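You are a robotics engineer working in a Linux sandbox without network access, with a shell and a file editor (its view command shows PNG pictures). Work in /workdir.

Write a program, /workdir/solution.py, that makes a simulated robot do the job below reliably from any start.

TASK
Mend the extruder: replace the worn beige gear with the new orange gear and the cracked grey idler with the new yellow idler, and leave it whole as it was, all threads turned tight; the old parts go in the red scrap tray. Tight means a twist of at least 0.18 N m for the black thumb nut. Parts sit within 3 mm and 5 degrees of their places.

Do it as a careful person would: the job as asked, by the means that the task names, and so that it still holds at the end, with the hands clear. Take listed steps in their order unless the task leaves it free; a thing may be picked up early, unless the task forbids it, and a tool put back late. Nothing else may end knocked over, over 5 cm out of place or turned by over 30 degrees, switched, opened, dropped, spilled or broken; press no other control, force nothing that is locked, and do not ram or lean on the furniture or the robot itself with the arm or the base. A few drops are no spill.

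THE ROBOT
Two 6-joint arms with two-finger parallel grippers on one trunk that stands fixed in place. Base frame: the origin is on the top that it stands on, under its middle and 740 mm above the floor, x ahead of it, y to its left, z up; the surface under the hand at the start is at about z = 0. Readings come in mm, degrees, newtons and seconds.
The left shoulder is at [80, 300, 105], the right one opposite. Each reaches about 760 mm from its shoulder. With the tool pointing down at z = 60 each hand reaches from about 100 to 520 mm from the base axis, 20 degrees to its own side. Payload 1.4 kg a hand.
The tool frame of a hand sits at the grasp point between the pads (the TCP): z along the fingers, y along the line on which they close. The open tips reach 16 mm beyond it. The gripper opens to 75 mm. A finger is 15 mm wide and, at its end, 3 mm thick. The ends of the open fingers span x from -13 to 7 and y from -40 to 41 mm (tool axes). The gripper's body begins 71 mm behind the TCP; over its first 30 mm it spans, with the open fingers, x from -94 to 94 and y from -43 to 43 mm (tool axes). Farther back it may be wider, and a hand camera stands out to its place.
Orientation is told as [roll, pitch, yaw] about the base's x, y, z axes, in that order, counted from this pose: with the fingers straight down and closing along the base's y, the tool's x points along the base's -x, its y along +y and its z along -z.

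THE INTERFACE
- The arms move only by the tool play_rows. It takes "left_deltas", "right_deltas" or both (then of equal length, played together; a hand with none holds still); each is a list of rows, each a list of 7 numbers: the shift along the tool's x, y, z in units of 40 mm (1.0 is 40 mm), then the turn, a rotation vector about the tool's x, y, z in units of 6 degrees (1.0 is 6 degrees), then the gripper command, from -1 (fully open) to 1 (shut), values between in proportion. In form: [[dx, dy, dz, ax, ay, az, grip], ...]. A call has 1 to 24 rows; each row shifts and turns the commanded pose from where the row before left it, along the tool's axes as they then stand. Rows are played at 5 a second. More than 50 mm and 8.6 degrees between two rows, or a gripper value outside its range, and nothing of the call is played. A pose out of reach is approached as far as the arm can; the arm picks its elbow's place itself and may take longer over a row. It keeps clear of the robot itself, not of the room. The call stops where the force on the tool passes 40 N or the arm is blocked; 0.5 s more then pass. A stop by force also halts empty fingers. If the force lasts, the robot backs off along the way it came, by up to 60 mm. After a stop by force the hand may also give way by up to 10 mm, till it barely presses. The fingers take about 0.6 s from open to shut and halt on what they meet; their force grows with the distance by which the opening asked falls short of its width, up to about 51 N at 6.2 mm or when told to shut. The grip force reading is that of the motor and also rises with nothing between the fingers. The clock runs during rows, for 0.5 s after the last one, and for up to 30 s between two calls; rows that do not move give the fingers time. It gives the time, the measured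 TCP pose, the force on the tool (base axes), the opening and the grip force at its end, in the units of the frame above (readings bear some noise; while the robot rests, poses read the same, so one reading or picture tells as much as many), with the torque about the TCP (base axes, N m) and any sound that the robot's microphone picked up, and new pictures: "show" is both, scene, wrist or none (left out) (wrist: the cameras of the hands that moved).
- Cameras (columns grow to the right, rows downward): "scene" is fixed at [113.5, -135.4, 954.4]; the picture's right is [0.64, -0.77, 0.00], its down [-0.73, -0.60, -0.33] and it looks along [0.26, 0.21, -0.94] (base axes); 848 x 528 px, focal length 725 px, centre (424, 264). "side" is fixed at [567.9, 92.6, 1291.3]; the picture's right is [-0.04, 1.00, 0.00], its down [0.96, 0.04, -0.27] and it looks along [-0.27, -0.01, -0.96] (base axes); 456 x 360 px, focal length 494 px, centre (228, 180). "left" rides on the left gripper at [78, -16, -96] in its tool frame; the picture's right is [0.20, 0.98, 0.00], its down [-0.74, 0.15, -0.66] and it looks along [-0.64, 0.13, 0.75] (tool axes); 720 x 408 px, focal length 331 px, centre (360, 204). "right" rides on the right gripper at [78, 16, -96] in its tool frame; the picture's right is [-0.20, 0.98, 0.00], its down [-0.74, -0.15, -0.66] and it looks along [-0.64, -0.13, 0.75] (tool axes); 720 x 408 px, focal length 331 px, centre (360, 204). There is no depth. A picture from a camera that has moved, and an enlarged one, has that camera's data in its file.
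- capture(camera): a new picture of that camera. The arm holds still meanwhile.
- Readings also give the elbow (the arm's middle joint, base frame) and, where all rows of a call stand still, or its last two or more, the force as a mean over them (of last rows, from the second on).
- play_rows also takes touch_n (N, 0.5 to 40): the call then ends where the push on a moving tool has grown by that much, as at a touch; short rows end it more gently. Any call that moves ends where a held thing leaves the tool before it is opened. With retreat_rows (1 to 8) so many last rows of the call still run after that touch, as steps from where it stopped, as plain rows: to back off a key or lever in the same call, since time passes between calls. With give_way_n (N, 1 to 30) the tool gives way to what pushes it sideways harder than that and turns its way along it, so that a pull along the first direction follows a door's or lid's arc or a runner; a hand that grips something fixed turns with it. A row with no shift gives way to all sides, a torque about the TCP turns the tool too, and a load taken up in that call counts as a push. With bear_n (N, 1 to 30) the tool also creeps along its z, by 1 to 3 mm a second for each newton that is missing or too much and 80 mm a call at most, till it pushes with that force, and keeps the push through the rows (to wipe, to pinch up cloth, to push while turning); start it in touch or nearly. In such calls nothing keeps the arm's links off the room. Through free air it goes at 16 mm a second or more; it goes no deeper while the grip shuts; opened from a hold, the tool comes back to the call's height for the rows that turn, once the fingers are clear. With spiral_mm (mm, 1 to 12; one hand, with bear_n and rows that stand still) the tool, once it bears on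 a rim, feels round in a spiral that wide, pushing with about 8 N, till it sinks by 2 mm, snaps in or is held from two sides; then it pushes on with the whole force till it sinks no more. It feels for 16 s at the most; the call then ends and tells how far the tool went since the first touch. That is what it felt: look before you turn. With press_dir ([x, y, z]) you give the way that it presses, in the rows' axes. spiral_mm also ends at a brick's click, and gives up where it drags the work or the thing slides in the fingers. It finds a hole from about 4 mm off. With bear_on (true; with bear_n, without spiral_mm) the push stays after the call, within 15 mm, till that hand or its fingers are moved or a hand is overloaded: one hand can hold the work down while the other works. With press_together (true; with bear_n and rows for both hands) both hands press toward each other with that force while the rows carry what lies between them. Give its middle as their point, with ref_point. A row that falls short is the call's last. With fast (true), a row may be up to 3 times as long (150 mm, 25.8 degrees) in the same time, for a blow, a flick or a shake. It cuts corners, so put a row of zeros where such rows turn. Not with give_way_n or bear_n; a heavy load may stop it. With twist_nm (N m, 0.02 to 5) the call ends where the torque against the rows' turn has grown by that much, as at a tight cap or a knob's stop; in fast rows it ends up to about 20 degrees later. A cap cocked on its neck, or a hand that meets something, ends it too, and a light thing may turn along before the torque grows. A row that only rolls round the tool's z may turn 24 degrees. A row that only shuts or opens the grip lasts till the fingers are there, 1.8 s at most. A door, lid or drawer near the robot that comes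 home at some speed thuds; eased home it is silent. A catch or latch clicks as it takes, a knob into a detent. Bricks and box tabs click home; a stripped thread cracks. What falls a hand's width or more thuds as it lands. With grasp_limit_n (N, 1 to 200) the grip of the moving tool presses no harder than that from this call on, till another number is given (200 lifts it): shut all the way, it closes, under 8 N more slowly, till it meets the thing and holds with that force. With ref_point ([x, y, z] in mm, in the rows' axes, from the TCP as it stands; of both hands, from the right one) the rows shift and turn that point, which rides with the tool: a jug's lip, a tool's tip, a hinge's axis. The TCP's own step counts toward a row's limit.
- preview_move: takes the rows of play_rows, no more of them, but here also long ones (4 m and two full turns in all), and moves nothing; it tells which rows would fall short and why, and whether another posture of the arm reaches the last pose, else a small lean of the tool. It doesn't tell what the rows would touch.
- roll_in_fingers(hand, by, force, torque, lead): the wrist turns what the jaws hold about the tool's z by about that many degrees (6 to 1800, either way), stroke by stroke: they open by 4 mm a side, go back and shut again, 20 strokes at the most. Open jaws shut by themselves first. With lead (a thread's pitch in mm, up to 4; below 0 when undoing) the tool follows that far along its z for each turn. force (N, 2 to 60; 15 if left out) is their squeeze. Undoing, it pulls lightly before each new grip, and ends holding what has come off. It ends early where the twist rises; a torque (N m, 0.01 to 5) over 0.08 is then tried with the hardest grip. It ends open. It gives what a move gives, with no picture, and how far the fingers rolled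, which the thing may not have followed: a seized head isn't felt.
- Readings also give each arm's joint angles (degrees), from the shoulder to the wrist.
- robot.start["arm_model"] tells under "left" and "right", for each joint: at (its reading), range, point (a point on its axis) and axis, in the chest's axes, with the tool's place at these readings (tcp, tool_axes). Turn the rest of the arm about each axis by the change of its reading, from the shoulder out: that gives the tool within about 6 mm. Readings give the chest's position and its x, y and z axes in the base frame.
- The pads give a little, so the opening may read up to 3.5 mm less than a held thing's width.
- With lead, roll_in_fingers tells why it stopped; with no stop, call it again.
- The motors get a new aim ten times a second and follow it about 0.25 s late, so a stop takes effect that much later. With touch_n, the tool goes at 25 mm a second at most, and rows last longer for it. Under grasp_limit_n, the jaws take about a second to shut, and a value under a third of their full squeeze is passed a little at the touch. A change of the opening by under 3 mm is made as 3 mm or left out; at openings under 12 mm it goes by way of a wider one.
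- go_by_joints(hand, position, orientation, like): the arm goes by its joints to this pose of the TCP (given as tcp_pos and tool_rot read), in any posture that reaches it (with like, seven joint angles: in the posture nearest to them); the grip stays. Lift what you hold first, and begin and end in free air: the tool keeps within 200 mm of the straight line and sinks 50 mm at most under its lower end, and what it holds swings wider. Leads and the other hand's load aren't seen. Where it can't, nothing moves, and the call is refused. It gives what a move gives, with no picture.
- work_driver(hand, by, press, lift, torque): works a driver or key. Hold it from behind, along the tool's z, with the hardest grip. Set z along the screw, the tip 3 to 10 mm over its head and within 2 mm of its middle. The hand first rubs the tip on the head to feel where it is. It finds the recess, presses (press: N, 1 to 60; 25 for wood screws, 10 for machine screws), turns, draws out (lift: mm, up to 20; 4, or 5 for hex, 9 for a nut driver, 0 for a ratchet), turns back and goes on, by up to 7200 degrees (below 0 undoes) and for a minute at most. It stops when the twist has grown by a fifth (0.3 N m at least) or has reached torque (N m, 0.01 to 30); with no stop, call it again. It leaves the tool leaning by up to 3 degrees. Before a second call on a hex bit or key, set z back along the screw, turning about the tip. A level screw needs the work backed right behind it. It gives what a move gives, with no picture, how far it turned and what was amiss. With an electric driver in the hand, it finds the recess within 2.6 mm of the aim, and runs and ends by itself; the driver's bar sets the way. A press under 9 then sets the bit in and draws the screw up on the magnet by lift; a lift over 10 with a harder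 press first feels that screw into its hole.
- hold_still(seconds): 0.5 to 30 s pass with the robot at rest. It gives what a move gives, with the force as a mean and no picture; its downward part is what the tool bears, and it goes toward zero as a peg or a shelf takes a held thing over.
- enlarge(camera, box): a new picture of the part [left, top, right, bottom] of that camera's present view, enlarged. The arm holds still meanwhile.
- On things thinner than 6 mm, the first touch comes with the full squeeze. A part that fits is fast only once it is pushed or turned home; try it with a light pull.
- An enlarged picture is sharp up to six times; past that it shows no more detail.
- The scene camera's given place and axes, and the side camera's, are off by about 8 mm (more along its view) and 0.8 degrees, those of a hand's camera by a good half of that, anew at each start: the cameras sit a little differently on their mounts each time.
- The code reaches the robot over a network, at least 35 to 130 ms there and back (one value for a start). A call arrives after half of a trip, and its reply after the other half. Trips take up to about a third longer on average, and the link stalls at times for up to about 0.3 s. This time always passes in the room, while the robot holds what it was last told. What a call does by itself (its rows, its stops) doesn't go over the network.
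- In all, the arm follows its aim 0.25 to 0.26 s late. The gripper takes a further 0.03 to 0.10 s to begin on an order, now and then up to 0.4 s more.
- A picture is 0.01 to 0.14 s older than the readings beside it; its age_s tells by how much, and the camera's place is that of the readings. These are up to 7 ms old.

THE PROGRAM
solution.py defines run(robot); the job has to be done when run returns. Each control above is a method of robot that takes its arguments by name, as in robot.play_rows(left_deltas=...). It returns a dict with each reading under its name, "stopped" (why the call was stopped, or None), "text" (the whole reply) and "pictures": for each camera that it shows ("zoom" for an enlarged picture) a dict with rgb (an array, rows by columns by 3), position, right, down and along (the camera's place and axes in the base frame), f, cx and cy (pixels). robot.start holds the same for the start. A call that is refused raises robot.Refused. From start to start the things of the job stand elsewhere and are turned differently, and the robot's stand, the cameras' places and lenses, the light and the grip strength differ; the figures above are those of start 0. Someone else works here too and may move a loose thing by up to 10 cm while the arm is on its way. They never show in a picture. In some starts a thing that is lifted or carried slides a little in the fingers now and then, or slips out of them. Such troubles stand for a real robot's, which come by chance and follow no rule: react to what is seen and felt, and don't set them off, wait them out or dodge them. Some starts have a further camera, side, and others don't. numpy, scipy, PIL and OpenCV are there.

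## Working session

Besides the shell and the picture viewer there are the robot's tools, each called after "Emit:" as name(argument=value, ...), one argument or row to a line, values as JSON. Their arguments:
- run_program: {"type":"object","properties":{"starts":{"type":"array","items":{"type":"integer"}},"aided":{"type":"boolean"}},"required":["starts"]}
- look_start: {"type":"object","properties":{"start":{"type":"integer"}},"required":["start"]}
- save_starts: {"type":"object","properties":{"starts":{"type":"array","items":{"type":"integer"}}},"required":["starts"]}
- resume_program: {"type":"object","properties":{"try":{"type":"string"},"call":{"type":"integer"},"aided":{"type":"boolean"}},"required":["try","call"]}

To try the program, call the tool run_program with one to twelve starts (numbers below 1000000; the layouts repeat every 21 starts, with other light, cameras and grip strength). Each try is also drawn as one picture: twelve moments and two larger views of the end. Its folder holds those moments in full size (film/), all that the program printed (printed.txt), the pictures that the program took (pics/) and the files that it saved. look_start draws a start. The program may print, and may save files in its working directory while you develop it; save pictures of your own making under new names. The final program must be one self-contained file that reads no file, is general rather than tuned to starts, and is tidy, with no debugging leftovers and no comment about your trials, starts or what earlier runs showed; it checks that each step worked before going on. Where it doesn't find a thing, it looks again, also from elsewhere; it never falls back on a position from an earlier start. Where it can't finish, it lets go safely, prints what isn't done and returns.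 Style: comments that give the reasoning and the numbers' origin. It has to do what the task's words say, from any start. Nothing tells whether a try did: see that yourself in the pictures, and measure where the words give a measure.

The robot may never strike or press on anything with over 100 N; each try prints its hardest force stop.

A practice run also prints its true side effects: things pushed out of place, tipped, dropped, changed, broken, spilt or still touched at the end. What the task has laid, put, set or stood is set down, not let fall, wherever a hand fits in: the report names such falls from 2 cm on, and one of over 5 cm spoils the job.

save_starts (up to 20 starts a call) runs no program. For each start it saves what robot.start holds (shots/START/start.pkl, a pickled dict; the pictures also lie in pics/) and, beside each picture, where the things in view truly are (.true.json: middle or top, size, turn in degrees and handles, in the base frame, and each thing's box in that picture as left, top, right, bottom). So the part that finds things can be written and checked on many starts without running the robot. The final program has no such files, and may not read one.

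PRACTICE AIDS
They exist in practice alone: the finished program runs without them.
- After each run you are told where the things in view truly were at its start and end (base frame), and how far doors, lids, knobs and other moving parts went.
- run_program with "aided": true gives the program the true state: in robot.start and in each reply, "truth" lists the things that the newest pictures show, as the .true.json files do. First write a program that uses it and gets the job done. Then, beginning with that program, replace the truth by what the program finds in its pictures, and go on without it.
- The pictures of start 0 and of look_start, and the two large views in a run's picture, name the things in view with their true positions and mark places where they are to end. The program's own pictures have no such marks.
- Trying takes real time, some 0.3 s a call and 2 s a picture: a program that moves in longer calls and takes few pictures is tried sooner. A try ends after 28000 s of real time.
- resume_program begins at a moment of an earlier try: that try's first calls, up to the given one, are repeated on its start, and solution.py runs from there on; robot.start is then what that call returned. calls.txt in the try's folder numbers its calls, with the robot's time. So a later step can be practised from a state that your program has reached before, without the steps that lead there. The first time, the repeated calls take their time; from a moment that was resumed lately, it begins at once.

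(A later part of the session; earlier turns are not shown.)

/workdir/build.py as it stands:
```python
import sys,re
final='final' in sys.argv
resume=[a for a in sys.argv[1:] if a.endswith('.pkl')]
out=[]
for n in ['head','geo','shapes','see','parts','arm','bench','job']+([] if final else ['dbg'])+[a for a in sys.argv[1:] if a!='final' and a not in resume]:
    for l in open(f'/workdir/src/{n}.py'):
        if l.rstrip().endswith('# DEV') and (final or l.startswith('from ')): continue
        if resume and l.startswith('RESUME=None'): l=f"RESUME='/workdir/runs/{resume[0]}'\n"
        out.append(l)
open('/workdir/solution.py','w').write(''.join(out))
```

```bash
cd /workdir && cat src/arm.py src/parts.py
```

```text
from parts import *  # DEV


# ------------------------------------------------------------------------------------------------
# The left arm. All moves are planned in joint angles, where its friction and its errors live.
# ------------------------------------------------------------------------------------------------

class Trouble(Exception):
    """A step didn't come out as it should; it may be tried again."""


class Slipped(Trouble):
    """The part has left the fingers."""


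JOINTS = [0, 1, 3, 4, 5, 6]   # the third of the seven angles that are read is always zero
OPEN = 75.0
ROW_UNITS = np.array([40.0, 40, 40, 6, 6, 6])


def tool_reading(reply):
    R = Rotation.from_euler('xyz', reply['left_tool_rot'], degrees=True).as_matrix()
    return pose(reply['left_tcp_pos'], R @ DOWN)


def drawn_in(q):
    """The same bearing and turn of the wrist, with the hand high up and near the arm's foot."""
    return np.array([q[0], 5, 85, 85, 90, q[5]])


class Chain:
    """Kinematics by the joint axes that the robot tells."""

    def __init__(self, start):
        model, chest = start['arm_model']['left'], np.array(start['chest position'])
        self.at = np.array(model['at'])[JOINTS]
        self.low, self.high = np.array(model['range'])[JOINTS].T
        self.points, self.axes = np.array(model['point'])[JOINTS] + chest, unit(np.array(model['axis'])[JOINTS])
        self.tool = pose(model['tcp'] + chest, Rotation.from_matrix(np.array(model['tool_axes']).T).as_matrix())
        self.base = self.points[0] * [1, 1, 0]

    def frames(self, q):
        T, points, axes = np.eye(4), [], []
        for p, a, angle in zip(self.points, self.axes, q - self.at):
            points.append(apply(T, p))
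            axes.append(T[:3, :3] @ a)
            R = rotvec(a * angle)
            T = T @ pose(p - R @ p, R)
        return T @ self.tool, np.array(points), np.array(axes)

    def fk(self, q):
        return self.frames(q)[0]

    def bearing(self, points):
        return np.degrees(np.arctan2(*(points - self.base).T[1::-1]))

    def wrist(self, T, points):
        """About the last joint's angle, for a tool that is turned like T and stands at these points."""
        return wrapped(yaw_of(T @ pose(R=DOWN)) - self.bearing(points))

    def ik(self, T, q=None):
        if q is None:   # begin with the elbow up and the arm pointing at the place
            q = [-self.bearing(T[:3, 3]), 15, 80, 75, 90, self.wrist(T, T[:3, 3])]
        q = np.array(q, float)
        for _ in range(30):
            now, points, axes = self.frames(q)
            miss = np.r_[T[:3, 3] - now[:3, 3], turn_of(T @ inv(now))]
            if np.abs(miss).max() < 0.003:
                q[5] = wrapped(q[5])
                return q
            J = np.vstack([np.radians(np.cross(axes, now[:3, 3] - points)).T, axes.T])
            step = np.linalg.solve(J.T @ J + 1e-4 * np.eye(6), J.T @ miss)
            q += step * min(1.0, 20 / np.abs(step).max())
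        return None

    def leaning_ik(self, T, q=None):
        """High up or far out the tool can't point straight down; it then leans outward as much as it must."""
        axis = np.cross(unit((T[:3, 3] - self.base) * [1, 1, 0]), Z)
        for lean in range(0, 60, 2):
            found = self.ik(pose(T[:3, 3], rotvec(axis * lean) @ T[:3, :3]), q)
            if found is not None and found[3] < self.high[3] - 1 and found[2] > 20:
                return found
        raise Trouble('a place is out of reach')

    def margin(self, q):
        return -99.0 if q is None else min((q - self.low).min(), (self.high - q).min())


class Arm:
    # Each joint trails its aim by up to a degree. An approach that always turns the joints the same
    # way (that of a descent) and ends slowly leaves the same lag each time, so it can be allowed for.
    BACK = np.array([1.5, 1.5, 2.5, -2.5, 1.5, 1.5])
    FRICTION = np.array([0.5, 0.5, 0.9, 0.6, 0.55, 0.55])
    RAMP = [1, 1, 0.8, 0.6, 0.4, 0.3, 0.2, 0.1, 0]
    TRAVEL_HEIGHT = 155.0   # a held part then passes 25 mm over the extruder's stud

    def __init__(self, robot):
        self.robot, self.chain = robot, Chain(robot.start)
        self.error = np.zeros(8)   # what the six joints truly differ from their readings, and two sags
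        self.lag = np.sign(self.BACK) * self.FRICTION
        self.grip, self.holding = -1.0, False
        self.note(robot.start)
        self.take_aim(self.q)

    def take_aim(self, q):
        """aim: the joint angles last asked for. command: the pose that the robot has summed up from the rows."""
        self.aim, self.command = q.copy(), self.chain.fk(q)

    def note(self, reply):
        self.reply, self.opening = reply, reply['left_gripper_width']
        angles = np.array(reply['left_joint angles'])[JOINTS]
        finer = self.chain.ik(tool_reading(reply), angles)
        self.q = angles if finer is None else finer

    def deviation(self, q, error):
        """Shoulder and elbow sag in proportion to how far out from them the wrist is."""
        points = self.chain.frames(q)[1]
        levers = np.linalg.norm((points[3] - points[1:3])[:, :2], axis=1) / 250 - 0.8
        return error[:6] + np.r_[0, error[6:8] * levers, 0, 0, 0]

    def tool_at(self, q, error=None):
        return self.chain.fk(q + self.deviation(q, self.error if error is None else error))

    @property
    def tool(self):
        return self.tool_at(self.q)

    def joints_for(self, T, near=None):
        q = self.chain.ik(T, near)
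        return None if q is None else q - self.deviation(q, self.error)

    def reach(self, T):
        q = self.chain.leaning_ik(T)
        return q - self.deviation(q, self.error)

    def nearness_to_body(self, T):
        """Asks the robot about the way down to a pose and round it: a cost, or inf where it would meet its body."""
        trials = [(np.inf, shift) for shift in ((150 - T[2, 3]) * Z, -25 * T[:3, 2], -3 * Z)]
        trials += [(cost, gap * way - 3 * Z) for cost, gap in ((6, 8), (2, 22)) for way in (-X, Y, -Y)]
        try:
            ends = [self.reach(pose(shift) @ T) for _, shift in trials]
        except Trouble:
            return np.inf
        aims = [*np.linspace(drawn_in(self.aim), drawn_in(ends[0]), 10), *ends]
        poses = [self.command] + [self.chain.fk(np.clip(q, self.chain.low + 2, self.chain.high - 2)) for q in aims]
        rows = [[*nudge_between(A, B) / ROW_UNITS, -1] for A, B in zip(poses, poses[1:])]
        text = self.robot.preview_move(left_deltas=rows)['text']
        if 'fall short' in text: say('  preview', T[:3, 3], ends[1], text[:200])  # DEV
        met = re.search(r'row (\d+): the arm would meet', text)
        return trials[max(int(met[1]) - 11, 0)][0] if met else 0

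    def play(self, aims, rest=1):
        """Runs through the aims, in rows of up to 38 mm and 7.7 degrees (5 of any but the last joint), and rests."""
        rows = []
        for aim in aims:
            aim = np.clip(aim, self.chain.low + 1, self.chain.high - 1)
            path = [self.chain.fk(q) for q in np.linspace(self.aim, aim, 7)]
            sixths = np.array([nudge_between(A, B) for A, B in zip(path, path[1:])]).reshape(6, 2, 3)
            count = max(6 * (np.linalg.norm(sixths, axis=2) / [38, 7.7]).max(), np.abs(aim - self.aim)[:5].max() / 5)
            for q in np.linspace(self.aim, aim, int(count) + 2)[1:]:
                # The robot drops a row's finest digits; what is rounded off here goes into the next row.
                step = np.round(nudge_between(self.command, self.chain.fk(q)) / ROW_UNITS * 500) / 500
                rows.append([*step, self.grip])
                self.aim, self.command = q, nudged(self.command, step * ROW_UNITS)
        self.send(rows + [[0] * 6 + [self.grip]] * rest)

    def roll(self, angle, pace=15.0, **options):
        """Turns about the tool's own axis, anticlockwise as seen from above, by `pace` degrees a row."""
        count = int(np.ceil(abs(angle) / pace))
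        turn = round(-angle / count / 6, 3)
        for _ in range(count):
            self.command = self.command @ spin(6 * turn)
            self.aim = self.chain.ik(self.command, self.aim)
        return self.send([[0, 0, 0, 0, 0, turn, self.grip]] * count + [[0] * 6 + [self.grip]], **options)

    def send(self, rows, **options):
        for first in range(0, len(rows), 24):
            try:
                reply = self.robot.play_rows(left_deltas=rows[first:first + 24], **options)
            except self.robot.Refused as refusal:
                self.take_aim(self.q)
                self.renew_aim()
                raise Trouble(f'a move was refused ({refusal})')
            self.note(reply)
            say('  play', len(rows), self.q - self.aim, reply['left_force'], reply['left_ft_torque'][2], self.opening, reply['stopped'], extra(reply))  # DEV
            why = reply['stopped'] or ('out of reach' if 'out of reach' in reply['text'] else '')
            if why:
                self.take_aim(self.q)   # the robot has set its aim to about where it is
            if self.holding and (self.opening < 6 or 'left the tool' in why):
                self.holding = False
                raise Slipped('it slipped out of the fingers')
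            if why and not (options and 'torque' in why):
                raise Trouble(f'the arm was stopped ({why})')
            if why:
                return True
        return False

    def set_opening(self, opening):
        self.grip = float(np.clip(1 - 2 * opening / OPEN, -1, 1))
        self.play([], rest=2)

    def shift(self, shift, step=4.0):
        """Straight on from the present aim."""
        shares = np.linspace(0, 1, int(np.linalg.norm(shift) / step) + 2)[1:]
        self.play([self.chain.leaning_ik(pose(share * shift) @ self.command, self.aim) for share in shares])

    def renew_aim(self):
        """The robot's sum of the rows drifts from this one's; a move to the aim as such sets both equal."""
        q = np.clip(self.aim, self.chain.low + 2, self.chain.high - 2)
        T = self.chain.fk(q)
        angles = Rotation.from_matrix(T[:3, :3] @ DOWN).as_euler('xyz', degrees=True)
        try:
            self.note(self.robot.go_by_joints(hand='left', position=T[:3, 3].tolist(), orientation=angles.tolist(),
                                              like=np.insert(q, 2, 0).tolist()))
        except self.robot.Refused as e:  # DEV
            say('  resync refused', e)  # DEV
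            return  # DEV
        except self.robot.Refused:
            return   # too near something for such a move; the next one makes up for it
        say('  resync', self.q - q, self.reply['stopped'], extra(self.reply))  # DEV
        self.take_aim(q)

    def rise(self):
        """Straight up to the travelling height."""
        height = self.TRAVEL_HEIGHT - self.tool[2, 3]
        if height > 10:
            self.shift(height * Z, 15)
            self.renew_aim()

    def swing(self, q):
        """To joint angles high over the table. A long swing is made with the arm drawn in."""
        self.rise()
        aims = [q]
        if abs(q[0] - self.aim[0]) > 12:
            aims = [drawn_in(a) if a[1] > 15 else a for a in (self.aim, q)] + aims
        self.play(aims)

    def travel(self, T):
        """To the pose, from straight above."""
        height = max(self.TRAVEL_HEIGHT - T[2, 3], 0)
        self.swing(self.reach(raised(T, height)))
        steps = np.linspace(height, 0, int(height / 15) + 2)[1:]
        self.play([self.reach(raised(T, h)) + self.lag for h in steps if h > 18])

    def settle_within(self, T, slack, tries=5):
        """Joints stick and slip by chance, so the approach is made again till it comes out close enough."""
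        for _ in range(tries):
            self.settle(T)
            if self.is_at(T, slack):
                break

    def is_at(self, T, slack):
        miss = nudge_between(T, self.tool)
        say('  miss', miss)  # DEV
        return np.linalg.norm(miss[:2]) < slack and abs(miss[2]) < 4 and np.abs(miss[3:]).max() < 1.5 * slack

    def settle(self, T, onward=None):
        """The slow approach to a pose from 20 mm higher up. With onward, it runs on by that shift."""
        q = self.reach(T)
        aims = [q + self.lag - share * self.BACK for share in self.RAMP]
        if onward is not None:
            shares = np.linspace(0, 1, int(np.linalg.norm(onward) / 2.5) + 2)[1:]
            aims += [self.reach(pose(share * onward) @ T) + self.lag for share in shares]
        self.play(aims)
        # Friction leaves the tool up to 10 mm off its aim, and laying a part down adds a few.
        if np.linalg.norm((self.chain.fk(self.q) - self.command)[:3, 3]) > 22:
            self.play([self.q])
            raise Trouble('the hand is held up by something')
        if onward is None and np.abs(q - self.q).max() < 2:
            self.lag += 0.6 * (q - self.q)
from see import *  # DEV


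# ------------------------------------------------------------------------------------------------
# The things of the job, measured from pictures. The extruder's origin is on the table under its
# shaft, with y toward the idler's pins. A loose part has these axes too, and its origin on its
# underside.
# ------------------------------------------------------------------------------------------------

def both(make):
    return [make(side) for side in (-1, 1)]


FRAME = [box(GREY, (-50, 50), (-78, 58), (0, 5), 0.5, step=4),
         *[cylinder(BLACK, x, y, 4.25, (5, 7), weight=0.6) for x in (-43, 43) for y in (-70.5, 50.5)],
         *[box(METAL, (-36, 36), y, (5, 44), 1, 0.4, 4) for y in ((38, 46), (-68, -60))],
         box(METAL, (-21, 21), (-56, -14), (10, 44), weight=0),                     # motor
         box(TEAL, (-38, 38), (-70, 48), (44, 54), 2, step=3),                      # deck
         cylinder(METAL, 0, -35, 11, (55, 65), weight=0),                           # pinion
         cylinder(TEAL, 0, -54, 5, (54, 80), weight=0.5),                           # post
         *both(lambda side: cylinder(TEAL, 24 * side, 30, 6, (54, 67), weight=0.5)),
         *both(lambda side: cylinder(METAL, 24 * side, 30, 3, (67, 92), 0.8)),      # pins
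         cylinder(METAL, 0, 0, 4, (54, 80)), cylinder(METAL, 0, 0, 3, (80, 101), 0.5)]

TRAY = [box(RED, (-84, 84), (-49, 49), (0, 24), 2, step=5)]
TRAY_WALLS = Shape(([*both(lambda side: box(RED, sorted((78 * side, 84 * side)), (-49, 49), (0, 24))),
                     *both(lambda side: box(RED, (-84, 84), sorted((43 * side, 49 * side)), (0, 24)))], (0, 0, 0)))
TRAY_FLOOR = 4.0


TOOTH = 360 / 34   # degrees from one of the gear's teeth to the next
HUB = [cylinder(METAL, 0, 0, 9.9, (10.6, 24)), cylinder(METAL, 0, 0, 7, (0, 2), weight=0), hole(0, 0, 4.2, 24)]


def gear_solids(colour):
    """As it looks from afar, where the teeth blur into a rim."""
    return [cylinder(colour, 0, 0, 26, (2, 10.6)), *HUB]


def toothed_solids(colour):
    tooth = [[(23.5, -1.5, z), (27, -0.53, z), (27, 0.53, z), (23.5, 1.5, z)] for z in (2, 10.6)]
    teeth = [prism(colour, *apply(spin(k * TOOTH), tooth), step=1.5, sides=False) for k in range(34)]
    return [cylinder(colour, 0, 0, 24, (2, 10.6), weight=0), *HUB, *teeth]


def idler_solids(colour):
    return [box(colour, (-33, 33), (-8, 8), (0, 13), 1.2, step=2),
            box(colour, (-4.3, 4.3), (-13.7, -7), (10.5, 13), 0.4, step=1.5),       # the roller's tab
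            cylinder(METAL, 0, -10, 8, (3, 10), weight=0.7), hole(0, -10, 2.4, 13),
            *both(lambda side: hole(24 * side, 0, 3.5, 13))]


COVER = [box(TEAL, (-14, 14), (-60, 20), (0, 8), 1, step=2), box(TEAL, (-32, 32), (20, 40), (0, 8), 1, step=2),
         hole(0, 0, 3.8, 8), *both(lambda side: hole(24 * side, 30, 3.8, 8))]

NUT = [cylinder(BLACK, 0, 0, 12.7, (4, 13)), cylinder(BLACK, 0, 0, 7, (0, 4), weight=0.3), hole(0, 0, 3, 13, 0.5)]
PITCH = 1.0    # the stud is an M6
THREAD = 5.5   # how high over its seat the nut stands where the thread begins

# A finger's outline in the tool's axes: z, how far it reaches back along x, and its thickness.
FINGER = [(16, -6.7, 2.3), (13, -9.7, 3.0), (4, -19.1, 4.7), (-6, -27.2, 6.15), (-18, -37.1, 10.1),
          (-30, -46.7, 15.3), (-42, -82, 20.2), (-52, -95, 24.3)]


def hand_shape(opening, *more):
    """The fingers and their slide, which is what the hand's camera sees of it."""
    solids = [box(BLACK, (-97, 7), (-62, 62), (-110, -54), weight=0, step=12), *more]
    for side in (-1, 1):
        levels = [oblong((back, 6.2), side * (opening / 2 + np.array([0.04 * (16 - z), thick])), z)
                  for z, back, thick in FINGER]
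        solids += [prism(BLACK, low, high, step=1.5, ends=high is levels[0])
                   for high, low in zip(levels, levels[1:])]
    return Shape((solids, (0, 0, 0)))


@lru_cache
def whole_hand(opening):
    """With the gripper's body and the camera, for keeping clear of things."""
    return hand_shape(min(opening, 75), box(BLACK, (-94, 97), (-43, 43), (-116, -71), step=5))
```

```bash
cd /workdir && sed -i 's/^RANDOM=2/RANDOM=0/' src/dbg.py && python3 build.py && grep -n "^RANDOM\|^MAXT\|^RESUME" solution.py
```

```text
1789:RESUME=None
1790:MAXT=10
1792:RANDOM=0
```

Emit:
run_program(
  starts=[20,29,33,34,37,39],
)

```text
start 20: the program ran to its end; ended at 850 s after 513 calls; force stops 0; side effects: none; picture: runs/035_start20/film.png
truly, at the start (base frame, mm): orange gear middle [326.0, 324.0, 19.0], turned 16.0 degrees; yellow idler middle [135.0, 151.0, 6.0], turned -153.0 degrees; extruder cover middle [280.0, 120.0, 84.0], turned -90.0 degrees; black thumb nut middle [280.0, 130.0, 94.0], turned -90.0 degrees; worn beige gear middle [280.0, 130.0, 67.0], turned -90.0 degrees; cracked grey idler middle [280.0, 155.0, 73.0], turned -90.0 degrees; red scrap tray top [295.0, -28.0, 4.0], turned -90.0 degrees; fan bridge middle [425.0, -330.0, 23.0], turned -90.0 degrees; bridge rest middle [425.0, -330.0, 6.0], turned -90.0 degrees; spares board middle [292.0, 270.0, 11.0], turned -89.0 degrees; stepper driver middle [340.0, -178.0, 18.0], turned -90.0 degrees; controller leaflet middle [579.0, -330.0, 133.0], turned -90.0 degrees; stepper driver middle [290.0, -178.0, 18.0], turned -90.0 degrees; stepper driver middle [340.0, -126.0, 18.0], turned -90.0 degrees; driver holder middle [290.0, -152.0, 6.0], turned -90.0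 degrees; extruder leaflet middle [568.0, 159.0, 133.0], turned -74.0 degrees
truly, at the end (base frame, mm): orange gear middle [280.0, 130.0, 67.0], turned -59.0 degrees; yellow idler middle [280.0, 155.0, 73.0], turned -90.0 degrees; extruder cover middle [280.0, 120.0, 84.0], turned -90.0 degrees; black thumb nut middle [280.0, 130.0, 95.0], turned -123.0 degrees; worn beige gear middle [253.0, -38.0, 16.0], turned -84.0 degrees; cracked grey idler middle [318.0, -22.0, 10.0], turned -90.0 degrees; red scrap tray top [295.0, -28.0, 4.0], turned -90.0 degrees; fan bridge middle [425.0, -330.0, 23.0], turned -90.0 degrees; bridge rest middle [425.0, -330.0, 6.0], turned -90.0 degrees; stepper driver middle [340.0, -178.0, 18.0], turned -90.0 degrees; controller leaflet middle [579.0, -330.0, 133.0], turned -90.0 degrees; stepper driver middle [290.0, -178.0, 18.0], turned -90.0 degrees; stepper driver middle [340.0, -126.0, 18.0], turned -90.0 degrees; driver holder middle [290.0, -152.0, 6.0], turned -90.0 degrees; motor pinion middle [280.0, 95.0, 60.0], turned to 0.0 degrees (shut 0.0, open 360.0); stepper driver middle [290.0, -126.0, 18.0], turned -90.0 degrees
truly, parts that move: motor pinion turns from 0 (shut) to 360 (open) degrees: 0 at the start, 0 to 0 on the way, 0 at the end
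Done.

start 29: the program ran to its end; ended at 892 s after 528 calls; force stops 0; side effects: none; picture: runs/035_start29/film.png
truly, at the start (base frame, mm): orange gear middle [252.0, 313.0, 17.0], turned 34.0 degrees; yellow idler middle [177.0, 200.0, 16.0], turned -65.0 degrees; extruder cover middle [230.0, 70.0, 84.0], turned -90.0 degrees; black thumb nut middle [230.0, 80.0, 94.0], turned -90.0 degrees; worn beige gear middle [230.0, 80.0, 67.0], turned -90.0 degrees; cracked grey idler middle [230.0, 105.0, 73.0], turned -90.0 degrees; red scrap tray top [245.0, -78.0, 4.0], turned -90.0 degrees; fan bridge middle [375.0, -380.0, 23.0], turned -90.0 degrees; bridge rest middle [375.0, -380.0, 6.0], turned -90.0 degrees; controller leaflet middle [529.0, -380.0, 133.0], turned -90.0 degrees; stepper driver middle [290.0, -228.0, 18.0], turned -90.0 degrees; stepper driver middle [290.0, -176.0, 18.0], turned -90.0 degrees; extruder leaflet middle [529.0, 145.0, 133.0], turned -86.0 degrees; stepper driver middle [240.0, -228.0, 18.0], turned -90.0 degrees; spares board middle [225.0, 236.0, 11.0], turned -78.0 degrees; driver holder middle [240.0, -202.0, 6.0], turned -90.0 degrees
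truly, at the end (base frame, mm): orange gear middle [230.0, 80.0, 67.0], turned -69.0 degrees; yellow idler middle [230.0, 105.0, 73.0], turned -90.0 degrees; extruder cover middle [231.0, 70.0, 84.0], turned -89.0 degrees; black thumb nut middle [230.0, 80.0, 95.0], turned 59.0 degrees; worn beige gear middle [203.0, -73.0, 16.0], turned -84.0 degrees; cracked grey idler middle [270.0, -90.0, 10.0], turned -88.0 degrees; red scrap tray top [245.0, -78.0, 4.0], turned -90.0 degrees; fan bridge middle [375.0, -380.0, 23.0], turned -90.0 degrees; bridge rest middle [375.0, -380.0, 6.0], turned -90.0 degrees; controller leaflet middle [529.0, -380.0, 133.0], turned -90.0 degrees; stepper driver middle [290.0, -228.0, 18.0], turned -90.0 degrees; stepper driver middle [290.0, -176.0, 18.0], turned -90.0 degrees; stepper driver middle [240.0, -228.0, 18.0], turned -90.0 degrees; driver holder middle [240.0, -202.0, 6.0], turned -90.0 degrees; stepper driver middle [240.0, -176.0, 18.0], turned -90.0 degrees; motor pinion middle [230.0, 45.0, 60.0], turned to 0.0 degrees (shut 0.0, open 360.0)
truly, parts that move: motor pinion turns from 0 (shut) to 360 (open) degrees: 0 at the start, 0 to 0 on the way, 0 at the end
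Trouble: the thumb nut is not where it was
Done.

start 33: the program ran to its end; ended at 827 s after 514 calls; force stops 0; side effects: none; picture: runs/035_start33/film.png
truly, at the start (base frame, mm): orange gear middle [311.0, 130.0, 12.0], turned 160.0 degrees; yellow idler middle [259.0, 324.0, 10.0], turned 63.0 degrees; extruder cover middle [230.0, 70.0, 84.0], turned -90.0 degrees; black thumb nut middle [230.0, 80.0, 94.0], turned -90.0 degrees; worn beige gear middle [230.0, 80.0, 67.0], turned -90.0 degrees; cracked grey idler middle [230.0, 105.0, 73.0], turned -90.0 degrees; red scrap tray top [245.0, -78.0, 4.0], turned -90.0 degrees; fan bridge middle [375.0, -380.0, 23.0], turned -90.0 degrees; bridge rest middle [375.0, -380.0, 6.0], turned -90.0 degrees; controller leaflet middle [529.0, -380.0, 133.0], turned -90.0 degrees; stepper driver middle [290.0, -228.0, 18.0], turned -90.0 degrees; stepper driver middle [290.0, -176.0, 18.0], turned -90.0 degrees; stepper driver middle [240.0, -228.0, 18.0], turned -90.0 degrees; spares board middle [230.0, 275.0, 11.0], turned -117.0 degrees; driver holder middle [240.0, -202.0, 6.0], turned -90.0 degrees; stepper driver middle [240.0, -176.0, 18.0], turned -90.0 degrees
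truly, at the end (base frame, mm): orange gear middle [230.0, 80.0, 67.0], turned 110.0 degrees; yellow idler middle [230.0, 105.0, 73.0], turned -90.0 degrees; extruder cover middle [230.0, 70.0, 84.0], turned -90.0 degrees; black thumb nut middle [230.0, 80.0, 95.0], turned -124.0 degrees; worn beige gear middle [199.0, -71.0, 16.0], turned -84.0 degrees; cracked grey idler middle [267.0, -72.0, 10.0], turned -90.0 degrees; red scrap tray top [241.0, -77.0, 4.0], turned -90.0 degrees; fan bridge middle [375.0, -380.0, 23.0], turned -90.0 degrees; bridge rest middle [375.0, -380.0, 6.0], turned -90.0 degrees; controller leaflet middle [529.0, -380.0, 133.0], turned -90.0 degrees; stepper driver middle [290.0, -228.0, 18.0], turned -90.0 degrees; stepper driver middle [290.0, -176.0, 18.0], turned -90.0 degrees; stepper driver middle [240.0, -228.0, 18.0], turned -90.0 degrees; driver holder middle [240.0, -202.0, 6.0], turned -90.0 degrees; stepper driver middle [240.0, -176.0, 18.0], turned -90.0 degrees; steel thumb nut middle [185.0, -228.0, 13.0], turned -90.0 degrees
truly, parts that move: motor pinion turns from 0 (shut) to 360 (open) degrees: 0 at the start, 0 to 0 on the way, 0 at the end
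Done.

start 34: the program ran to its end; ended at 933 s after 582 calls; force stops 0; side effects: none; picture: runs/035_start34/film.png
truly, at the start (base frame, mm): orange gear middle [349.0, 72.0, 16.0], turned 167.0 degrees; yellow idler middle [229.0, 372.0, 6.0], turned 73.0 degrees; extruder cover middle [280.0, 120.0, 84.0], turned -90.0 degrees; black thumb nut middle [280.0, 130.0, 94.0], turned -90.0 degrees; worn beige gear middle [280.0, 130.0, 67.0], turned -90.0 degrees; cracked grey idler middle [280.0, 155.0, 73.0], turned -90.0 degrees; red scrap tray top [295.0, -28.0, 4.0], turned -90.0 degrees; fan bridge middle [425.0, -330.0, 23.0], turned -90.0 degrees; bridge rest middle [425.0, -330.0, 6.0], turned -90.0 degrees; spares board middle [295.0, 280.0, 11.0], turned -90.0 degrees; stepper driver middle [340.0, -178.0, 18.0], turned -90.0 degrees; controller leaflet middle [579.0, -330.0, 133.0], turned -90.0 degrees; stepper driver middle [290.0, -178.0, 18.0], turned -90.0 degrees; stepper driver middle [340.0, -126.0, 18.0], turned -90.0 degrees; driver holder middle [290.0, -152.0, 6.0], turned -90.0 degrees; stepper driver middle [290.0, -126.0, 18.0], turned -90.0 degrees
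truly, at the end (base frame, mm): orange gear middle [280.0, 130.0, 67.0], turned 90.0 degrees; yellow idler middle [280.0, 155.0, 73.0], turned -90.0 degrees; extruder cover middle [280.0, 120.0, 84.0], turned -89.0 degrees; black thumb nut middle [280.0, 130.0, 94.0], turned -34.0 degrees; worn beige gear middle [247.0, -20.0, 16.0], turned -35.0 degrees; cracked grey idler middle [317.0, -29.0, 10.0], turned -90.0 degrees; red scrap tray top [295.0, -28.0, 4.0], turned -90.0 degrees; fan bridge middle [425.0, -330.0, 23.0], turned -90.0 degrees; bridge rest middle [425.0, -330.0, 6.0], turned -90.0 degrees; stepper driver middle [340.0, -178.0, 18.0], turned -90.0 degrees; controller leaflet middle [579.0, -330.0, 133.0], turned -90.0 degrees; stepper driver middle [290.0, -178.0, 18.0], turned -90.0 degrees; stepper driver middle [340.0, -126.0, 18.0], turned -90.0 degrees; motor pinion middle [280.0, 95.0, 60.0], turned to 0.4 degrees (shut 0.0, open 360.0); driver holder middle [290.0, -152.0, 6.0], turned -90.0 degrees; stepper driver middle [290.0, -126.0, 18.0], turned -90.0 degrees
truly, parts that move: motor pinion turns from 0 (shut) to 360 (open) degrees: 0 at the start, 0 to 0.4 on the way, 0.4 at the end
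Trouble: the arm was stopped (stopped in row 7 (left hand): the held thing left the tool; the commanded pose is now the measured one)
Trouble: the arm was stopped (stopped in row 7 (left hand): the held thing left the tool; the commanded pose is now the measured one)
Trouble: the arm was stopped (stopped in row 7 (left hand): the held thing left the tool; the commanded pose is now the measured one)
Trouble: the arm was stopped (stopped in row 7 (left hand): the held thing left the tool; the commanded pose is now the measured one)
Trouble: the arm was stopped (stopped in row 7 (left hand): the held thing left the tool; the commanded pose is now the measured one)
Trouble: the arm was stopped (stopped in row 7 (left hand): the held thing left the tool; the commanded pose is now the measured one)
Done.

start 37: the program ran to its end; ended at 896 s after 560 calls; force stops 0; side effects: none; picture: runs/035_start37/film.png
truly, at the start (base frame, mm): orange gear middle [145.0, 188.0, 12.0], turned -65.0 degrees; yellow idler middle [110.0, 80.0, 6.0], turned 106.0 degrees; extruder cover middle [230.0, 70.0, 84.0], turned -90.0 degrees; black thumb nut middle [230.0, 80.0, 94.0], turned -90.0 degrees; worn beige gear middle [230.0, 80.0, 67.0], turned -90.0 degrees; cracked grey idler middle [230.0, 105.0, 73.0], turned -90.0 degrees; red scrap tray top [245.0, -78.0, 4.0], turned -90.0 degrees; fan bridge middle [375.0, -380.0, 23.0], turned -90.0 degrees; bridge rest middle [375.0, -380.0, 6.0], turned -90.0 degrees; controller leaflet middle [529.0, -380.0, 133.0], turned -90.0 degrees; stepper driver middle [290.0, -228.0, 18.0], turned -90.0 degrees; spares board middle [259.0, 241.0, 11.0], turned -87.0 degrees; stepper driver middle [290.0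, -176.0, 18.0], turned -90.0 degrees; stepper driver middle [240.0, -228.0, 18.0], turned -90.0 degrees; extruder leaflet middle [542.0, 151.0, 133.0], turned -83.0 degrees; driver holder middle [240.0, -202.0, 6.0], turned -90.0 degrees
truly, at the end (base frame, mm): orange gear middle [230.0, 80.0, 67.0], turned -164.0 degrees; yellow idler middle [230.0, 105.0, 73.0], turned -90.0 degrees; extruder cover middle [230.0, 70.0, 84.0], turned -90.0 degrees; black thumb nut middle [230.0, 80.0, 95.0], turned -123.0 degrees; worn beige gear middle [203.0, -86.0, 16.0], turned -5.0 degrees; cracked grey idler middle [269.0, -76.0, 10.0], turned -91.0 degrees; red scrap tray top [245.0, -78.0, 4.0], turned -90.0 degrees; fan bridge middle [375.0, -380.0, 23.0], turned -90.0 degrees; bridge rest middle [375.0, -380.0, 6.0], turned -90.0 degrees; controller leaflet middle [529.0, -380.0, 133.0], turned -90.0 degrees; stepper driver middle [290.0, -228.0, 18.0], turned -90.0 degrees; stepper driver middle [290.0, -176.0, 18.0], turned -90.0 degrees; stepper driver middle [240.0, -228.0, 18.0], turned -90.0 degrees; driver holder middle [240.0, -202.0, 6.0], turned -90.0 degrees; stepper driver middle [240.0, -176.0, 18.0], turned -90.0 degrees; motor pinion middle [230.0, 45.0, 60.0], turned to 0.0 degrees (shut 0.0, open 360.0)
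truly, parts that move: motor pinion turns from 0 (shut) to 360 (open) degrees: 0 at the start, 0 to 0 on the way, 0 at the end
Trouble: the thumb nut is not where it was
Done.

start 39: the program ran to its end; ended at 883 s after 555 calls; force stops 0; side effects: none; picture: runs/035_start39/film.png
truly, at the start (base frame, mm): orange gear middle [248.0, 175.0, 17.0], turned 91.0 degrees; yellow idler middle [254.0, 285.0, 14.0], turned 42.0 degrees; extruder cover middle [230.0, 70.0, 84.0], turned -90.0 degrees; black thumb nut middle [230.0, 80.0, 94.0], turned -90.0 degrees; worn beige gear middle [230.0, 80.0, 67.0], turned -90.0 degrees; cracked grey idler middle [230.0, 105.0, 73.0], turned -90.0 degrees; red scrap tray top [245.0, -78.0, 4.0], turned -90.0 degrees; fan bridge middle [375.0, -380.0, 23.0], turned -90.0 degrees; bridge rest middle [375.0, -380.0, 6.0], turned -90.0 degrees; controller leaflet middle [529.0, -380.0, 133.0], turned -90.0 degrees; stepper driver middle [290.0, -228.0, 18.0], turned -90.0 degrees; spares board middle [281.0, 278.0, 11.0], turned -55.0 degrees; stepper driver middle [290.0, -176.0, 18.0], turned -90.0 degrees; stepper driver middle [240.0, -228.0, 18.0], turned -90.0 degrees; driver holder middle [240.0, -202.0, 6.0], turned -90.0 degrees; stepper driver middle [240.0, -176.0, 18.0], turned -90.0 degrees
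truly, at the end (base frame, mm): orange gear middle [230.0, 80.0, 67.0], turned -27.0 degrees; yellow idler middle [230.0, 105.0, 73.0], turned -90.0 degrees; extruder cover middle [231.0, 70.0, 84.0], turned -89.0 degrees; black thumb nut middle [230.0, 80.0, 95.0], turned -151.0 degrees; worn beige gear middle [205.0, -91.0, 16.0], turned -83.0 degrees; cracked grey idler middle [272.0, -68.0, 10.0], turned -90.0 degrees; red scrap tray top [245.0, -78.0, 4.0], turned -90.0 degrees; fan bridge middle [375.0, -380.0, 23.0], turned -90.0 degrees; bridge rest middle [375.0, -380.0, 6.0], turned -90.0 degrees; controller leaflet middle [529.0, -380.0, 133.0], turned -90.0 degrees; stepper driver middle [290.0, -228.0, 18.0], turned -90.0 degrees; stepper driver middle [290.0, -176.0, 18.0], turned -90.0 degrees; stepper driver middle [240.0, -228.0, 18.0], turned -90.0 degrees; driver holder middle [240.0, -202.0, 6.0], turned -90.0 degrees; stepper driver middle [240.0, -176.0, 18.0], turned -90.0 degrees; motor pinion middle [230.0, 45.0, 60.0], turned to 0.0 degrees (shut 0.0, open 360.0)
truly, parts that move: motor pinion turns from 0 (shut) to 360 (open) degrees: 0 at the start, 0 to 0 on the way, 0 at the end
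Trouble: it slipped out of the fingers
Done.
```

```bash
cd /workdir && grep -n "CHECKPOINT\|TROUBLE" runs/035_start34/log.txt | cut -c1-170; echo; n=$(grep -n TROUBLE runs/035_start34/log.txt | head -1 | cut -d: -f1); sed -n "$((n-22)),$((n+30))p" runs/035_start34/log.txt | cut -c1-260
```

```text
58:CHECKPOINT call 35 t 54.60 stack ['old gear', 'old idler', 'cover', 'thumb nut'] held None real 44.45
168:TROUBLE the arm was stopped (stopped in row 7 (left hand): the held thing left the tool; the commanded pose is now the measured one)
169:CHECKPOINT call 117 t 220.80 stack ['old gear', 'old idler', 'cover', 'thumb nut'] held None real 179.17
190:TROUBLE the arm was stopped (stopped in row 7 (left hand): the held thing left the tool; the commanded pose is now the measured one)
191:CHECKPOINT call 130 t 239.80 stack ['old gear', 'old idler', 'cover', 'thumb nut'] held None real 191.27
212:TROUBLE the arm was stopped (stopped in row 7 (left hand): the held thing left the tool; the commanded pose is now the measured one)
213:CHECKPOINT call 143 t 259.00 stack ['old gear', 'old idler', 'cover', 'thumb nut'] held None real 203.45
234:TROUBLE the arm was stopped (stopped in row 7 (left hand): the held thing left the tool; the commanded pose is now the measured one)
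235:CHECKPOINT call 156 t 277.90 stack ['old gear', 'old idler', 'cover', 'thumb nut'] held None real 215.47
256:TROUBLE the arm was stopped (stopped in row 7 (left hand): the held thing left the tool; the commanded pose is now the measured one)
257:CHECKPOINT call 169 t 296.80 stack ['old gear', 'old idler', 'cover', 'thumb nut'] held None real 227.01
278:TROUBLE the arm was stopped (stopped in row 7 (left hand): the held thing left the tool; the commanded pose is now the measured one)
279:CHECKPOINT call 182 t 315.20 stack ['old gear', 'old idler', 'cover', 'thumb nut'] held None real 237.99
309:CHECKPOINT call 202 t 343.00 stack ['old gear', 'old idler', 'cover'] held thumb nut real 258.78
322:CHECKPOINT call 213 t 363.90 stack ['old gear', 'old idler', 'cover'] held None real 278.93
347:CHECKPOINT call 228 t 385.20 stack ['old gear', 'old idler'] held cover real 293.60
363:CHECKPOINT call 241 t 404.90 stack ['old gear', 'old idler'] held None real 311.83
388:CHECKPOINT call 256 t 428.20 stack ['old gear'] held old idler real 329.36
411:CHECKPOINT call 274 t 449.70 stack ['old gear'] held None real 347.68
437:CHECKPOINT call 290 t 474.50 stack [] held old gear real 363.21
460:CHECKPOINT call 307 t 495.70 stack [] held None real 379.40
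497:CHECKPOINT call 343 t 541.10 stack [] held new gear real 406.08
548:CHECKPOINT call 367 t 575.90 stack ['new gear'] held None real 435.23
581:CHECKPOINT call 391 t 611.00 stack ['new gear'] held new idler real 456.93
623:CHECKPOINT call 411 t 638.70 stack ['new gear', 'new idler'] held None real 486.30
655:CHECKPOINT call 434 t 670.10 stack ['new gear', 'new idler'] held cover real 506.45
686:CHECKPOINT call 449 t 690.60 stack ['new gear', 'new idler', 'cover'] held None real 525.25
716:CHECKPOINT call 474 t 721.50 stack ['new gear', 'new idler', 'cover'] held thumb nut real 545.51
745:CHECKPOINT call 488 t 738.60 stack ['new gear', 'new idler', 'cover', 'thumb nut'] held None real 564.61
865:CHECKPOINT call 579 t 929.10 stack ['new gear', 'new idler', 'cover', 'thumb nut'] held None real 723.98

  play 15 [-0.28 -0.86 -0.49  0.48 -0.53 -0.58] [0.3, 1.0, 2.6] -0.03 43.80 None 
  at nut 5.06 [-0.43 -0.33 -0.62 -0.29  0.04  0.26]
  play 2 [-0.31 -0.86 -0.45  0.25 -0.58 -0.52] [-1.3, 1.0, 1.9] -0.07 24.40 None 
  play 16 [ 0.12  0.57 -0.93  1.9   0.03 -2.25] [2.2, 0.0, 3.3] -0.09 24.20 None 
  play 5 [ 0.43  1.18  1.19 -1.1   0.56 -0.46] [-1.7, -0.5, -5.4] -0.08 24.20 None 
  pull 5.68 96.82 97.46 [-1.7, -0.5, -5.4] 24.20
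  play 2 [ 0.44  0.9   1.04 -0.66  0.55 -0.34] [-0.7, -0.2, -2.9] -0.06 44.20 None 
  play 11 [-0.29  0.85 -0.98 -0.14  0.7   2.  ] [4.6, -3.2, 1.7] 0.03 44.20 None 
  resync [-0.24  0.87 -0.76 -0.13  0.69  0.86] None 
  play 15 [-0.19 -0.51 -0.58  0.52 -0.46 -0.29] [1.0, 0.2, 1.6] -0.03 44.20 None 
  at nut 5.68 [-0.55 -0.18  0.55  0.03  0.05  0.05]
  play 2 [-0.16 -0.41 -0.68  0.43 -0.48 -0.25] [2.1, 0.4, 2.3] -0.05 23.10 None 
  play 16 [ 0.16  0.56 -0.82  1.72  0.04 -2.02] [3.3, -1.6, 3.5] -0.09 23.10 None 
  play 5 [ 0.39  1.27  0.98 -0.87  0.55 -0.49] [0.0, -0.2, -3.6] -0.04 23.10 None 
  pull 6.29 96.83 98.45 [0.0, -0.2, -3.6] 23.10
  play 2 [ 0.35  0.66  1.01 -0.6   0.49 -0.46] [-0.9, -0.7, -2.5] -0.06 44.00 None 
  play 11 [-0.18  0.71 -0.7   0.07  0.48  1.91] [3.5, -2.6, 2.2] 0.03 44.00 None 
  resync [-0.19  0.65 -0.55 -0.08  0.51  0.71] None 
  play 15 [-0.26 -0.68 -0.77  0.59 -0.53 -0.47] [1.4, 1.5, 2.9] -0.02 44.00 None 
  at nut 6.29 [-0.33  0.42 -1.05 -0.28  0.04  0.16]
  play 2 [-0.25 -0.57 -0.67  0.45 -0.41 -0.45] [1.9, -0.7, 3.0] -0.04 24.60 None 
  play 16 [  12.42    9.99  -11.67   -2.17   -2.35 -119.52] [-0.2, 0.0, 0.2] 0.05 0.00 stopped in row 7 (left hand): the held thing left the tool; the commanded pose is now the measured one stopped in row 7 (left hand): the held thing left the tool; the comman
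TROUBLE the arm was stopped (stopped in row 7 (left hand): the held thing left the tool; the commanded pose is now the measured one)
CHECKPOINT call 117 t 220.80 stack ['old gear', 'old idler', 'cover', 'thumb nut'] held None real 179.17
  play 2 [ 0.02  0.04 -0.06 -0.05 -0.72 -0.77] [-0.2, -0.8, 0.5] 0.05 16.10 None 
  play 4 [ 0.02 -0.34  0.93 -0.25 -0.67 -0.88] [-4.4, 3.0, -2.5] 0.06 16.10 None 
  resync [-0.02 -0.28  0.81 -0.05 -0.71 -0.62] None 
  play 13 [-0.6   0.77 -0.58 -0.65 -0.8   0.92] [4.1, -3.6, 2.5] 0.04 16.10 None 
  play 1 [-0.62  0.77 -0.58 -0.66 -0.8   0.61] [4.5, -3.6, 3.1] 0.05 16.10 None 
  play 2 [-0.32  0.86 -0.7  -0.39 -0.53  0.62] [3.6, -1.8, 2.1] 0.04 44.00 None 
  play 10 [-0.5  -0.69 -0.85  0.64 -0.85 -0.81] [1.4, 0.9, 3.3] -0.08 44.00 None 
  miss [-0.18  0.46 -1.21 -0.38 -0.26  0.27]
LOOK 12 t 231.60 tcp [283.59 121.71 135.25]
  fit 12 extruder q 0.63 n 1351 match 0.77 area 21087 [-1.17 -0.94  0.68 -0.15  0.05 -0.23]
  learn [ 1.17  0.94 -0.68  0.15 -0.05  0.23] -> [-0.18  0.47 -1.3   0.28 -2.76  2.88  0.39  0.02] [282.87 121.91   0.05]
  fit 12 thumb nut q 0.29 n 194 match 0.96 area 2102 [-0.11 -0.07 -0.08  0.13  0.13 -0.  ]
  fit 12 thumb nut q 0.90 n 194 match 0.99 area 2387 [-0.21 -0.32  1.91  0.48 -0.36  0.  ]
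  fit 12 thumb nut q 0.90 n 194 match 0.99 area 2393 [-0.13 -0.23 -1.93  0.47 -0.45 -0.  ]
  seated thumb nut [-0.08 -0.18  6.07  0.47 -0.45 -0.  ]
  resync [-0.43 -0.7  -0.82  0.59 -0.75 -0.73] None 
  play 15 [-0.33 -0.76 -0.68  0.56 -0.48 -0.35] [1.3, 1.2, 2.2] -0.09 44.00 None 
  at nut 6.07 [ 0.16 -0.46 -0.36 -0.06  0.25 -0.18]
  play 2 [-0.34 -0.72 -0.66  0.3  -0.53 -0.37] [-1.5, 1.2, 2.3] -0.02 24.60 None 
  play 16 [  11.78   10.46  -12.18   -1.84   -2.73 -115.59] [-0.3, 0.0, -0.1] 0.05 0.00 stopped in row 7 (left hand): the held thing left the tool; the commanded pose is now the measured one stopped in row 7 (left hand): the held thing left the tool; the comma
TROUBLE the arm was stopped (stopped in row 7 (left hand): the held thing left the tool; the commanded pose is now the measured one)
CHECKPOINT call 130 t 239.80 stack ['old gear', 'old idler', 'cover', 'thumb nut'] held None real 191.27
  play 2 [ 0.17  0.02 -0.03 -0.03 -1.28 -0.23] [-0.6, -2.5, -0.2] 0.07 15.80 None 
  play 4 [ 0.11 -0.28  0.73 -0.16 -0.68 -0.69] [-5.1, 3.3, -2.4] 0.06 16.10 None 
  resync [ 0.14 -0.28  0.75 -0.08 -0.64 -0.56] None 
  play 14 [-0.49  0.83 -0.72 -0.49 -0.67  0.67] [4.7, -3.9, 2.2] 0.08 16.10 None 
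  play 1 [-0.49  0.9  -0.74 -0.45 -0.64  0.27] [5.2, -2.5, 2.2] 0.08 16.10 None 
  play 2 [-0.43  0.81 -0.49 -0.51 -0.62  0.34] [4.3, -4.3, 2.4] 0.05 44.00 None 
  play 10 [-0.43 -0.54 -0.68  0.58 -0.62 -0.54] [2.0, 1.5, 2.8] -0.04 44.00 None 
```

```bash
cd /workdir && grep -n "CHECKPOINT\|TROUBLE" runs/035_start39/log.txt | cut -c1-170; echo; n=$(grep -n TROUBLE runs/035_start39/log.txt | head -1 | cut -d: -f1); sed -n "$((n-16)),$((n+14))p" runs/035_start39/log.txt | cut -c1-260
```

```text
59:CHECKPOINT call 36 t 57.00 stack ['old gear', 'old idler', 'cover', 'thumb nut'] held None real 45.67
167:CHECKPOINT call 116 t 218.80 stack ['old gear', 'old idler', 'cover'] held thumb nut real 192.62
189:CHECKPOINT call 136 t 242.50 stack ['old gear', 'old idler', 'cover'] held None real 218.33
214:CHECKPOINT call 151 t 264.20 stack ['old gear', 'old idler'] held cover real 233.31
238:CHECKPOINT call 173 t 282.20 stack ['old gear', 'old idler'] held None real 250.24
263:CHECKPOINT call 188 t 304.90 stack ['old gear'] held old idler real 267.35
286:CHECKPOINT call 208 t 329.80 stack ['old gear'] held None real 291.72
311:CHECKPOINT call 223 t 354.20 stack [] held old gear real 309.80
336:CHECKPOINT call 242 t 376.70 stack [] held None real 330.75
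370:CHECKPOINT call 270 t 415.40 stack [] held new gear real 354.53
419:CHECKPOINT call 293 t 449.90 stack ['new gear'] held None real 386.26
456:CHECKPOINT call 320 t 487.90 stack ['new gear'] held new idler real 411.26
499:CHECKPOINT call 340 t 517.80 stack ['new gear', 'new idler'] held None real 441.89
531:TROUBLE it slipped out of the fingers
532:CHECKPOINT call 363 t 549.60 stack ['new gear', 'new idler'] held cover real 462.22
604:CHECKPOINT call 397 t 593.00 stack ['new gear', 'new idler'] held cover real 491.39
645:CHECKPOINT call 416 t 618.10 stack ['new gear', 'new idler', 'cover'] held None real 517.28
680:CHECKPOINT call 443 t 652.20 stack ['new gear', 'new idler', 'cover'] held thumb nut real 540.28
723:CHECKPOINT call 463 t 681.10 stack ['new gear', 'new idler', 'cover', 'thumb nut'] held None real 568.29
838:CHECKPOINT call 552 t 878.00 stack ['new gear', 'new idler', 'cover', 'thumb nut'] held None real 735.39

  play 7 [-0.28 -0.97 -0.37  0.6  -0.38  0.42] [0.2, 0.3, 1.6] 0.04 75.00 None 
  play 2 [-0.28 -0.44 -0.43  0.53 -0.44  0.42] [0.7, 1.2, 1.7] 0.06 44.00 None 
  play 10 [-0.28 -0.32 -0.94  0.66 -0.63 -0.49] [1.4, 0.7, 3.6] -0.09 44.00 None 
  miss [-0.53 -0.78 -0.62  0.06  0.01  0.12]
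LOOK 40 t 535.80 tcp [103.27 118.12  41.81]
  fit 40 cover q 0.77 n 622 match 0.94 area 17936 [-0.91  0.16  3.45  0.01  0.68  0.06]
  play 10 [-0.3  -0.54 -0.77  0.72 -0.66 -0.54] [1.6, 0.5, 2.2] -0.09 44.00 None 
  miss [ 0.76 -0.23 -0.38  0.06  0.01  0.08]
LOOK 41 t 538.70 tcp [102.38 119.35  45.02]
  fit 41 cover q 0.79 n 622 match 0.94 area 17053 [ 0.12  0.1   0.02 -0.07  0.7   0.03]
  play 21 [-0.28 -0.87 -0.62  0.59 -0.75 -0.5 ] [1.4, 0.3, 1.8] -0.04 44.00 None 
  grasp miss 0.54 [ 0.2  -0.44 -0.54  0.14 -0.29  0.01]
  play 2 [-0.22 -0.79 -0.65  0.64 -0.85 -0.13] [0.3, 1.3, 4.5] -0.10 27.20 None 
  width 27.20
  play 8 [-0.09  0.78  1.05 -0.77 -0.53 -0.19] [2.1, 0.6, -3.6] -0.06 27.20 None 
  play 10 [ -0.44   0.01  11.86 -11.05  -0.6   -0.55] [0.1, -0.1, -1.0] 0.02 0.00 stopped in row 6 (left hand): the held thing left the tool; the commanded pose is now the measured one stopped in row 6 (left hand): the held thing left the tool; the commanded p
TROUBLE it slipped out of the fingers
CHECKPOINT call 363 t 549.60 stack ['new gear', 'new idler'] held cover real 462.22
  play 2 [-0.02  0.03 -0.   -0.03 -0.   -0.02] [0.6, 0.2, 0.1] 0.00 16.00 None 
  play 5 [-0.19 -0.11  0.9  -0.5  -0.04 -0.09] [-0.3, 2.1, -3.8] 0.06 16.00 None 
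  resync [-0.06 -0.09  0.91 -0.42 -0.06 -0.16] None 
  play 3 [ 0.44 -0.61  0.95  0.55  0.08 -0.9 ] [-2.8, 3.5, -3.8] -0.02 16.00 None 
  play 1 [ 0.46 -0.61  0.94  0.56  0.08 -0.68] [-2.0, 4.5, -3.4] -0.11 16.00 None 
  play 2 [ 0.4  -0.61  0.95  0.43  0.01 -0.63] [-3.1, 4.0, -3.0] -0.11 74.50 None 
  play 10 [-0.39 -0.67 -0.86  0.71 -0.53 -0.53] [1.3, 0.2, 2.3] -0.10 74.50 None 
LOOK 42 t 559.40 tcp [108.88 106.36 134.86]
  fit 42 cover q 0.96 n 172 match 0.98 area 6312 [-1.11  2.8   0.03 -1.32 -2.44  4.09]
  fit 42 cover q 0.98 n 171 match 0.98 area 6302 [-1.01 -0.95 -3.63 -1.25 -2.54 -6.42]
  fit 42 cover q 0.77 n 158 match 0.98 area 6046 [  3.48   7.06 -27.85  23.15  -6.53   7.14]
  fit 42 cover q 0.96 n 133 match 0.98 area 6299 [ -9.26  -7.19 -16.85  -2.85  27.41  -5.74]
  fit 42 cover q 0.99 n 172 match 0.98 area 6280 [ 10.82  -5.13 -15.87  -3.27 -31.07   8.11]
```

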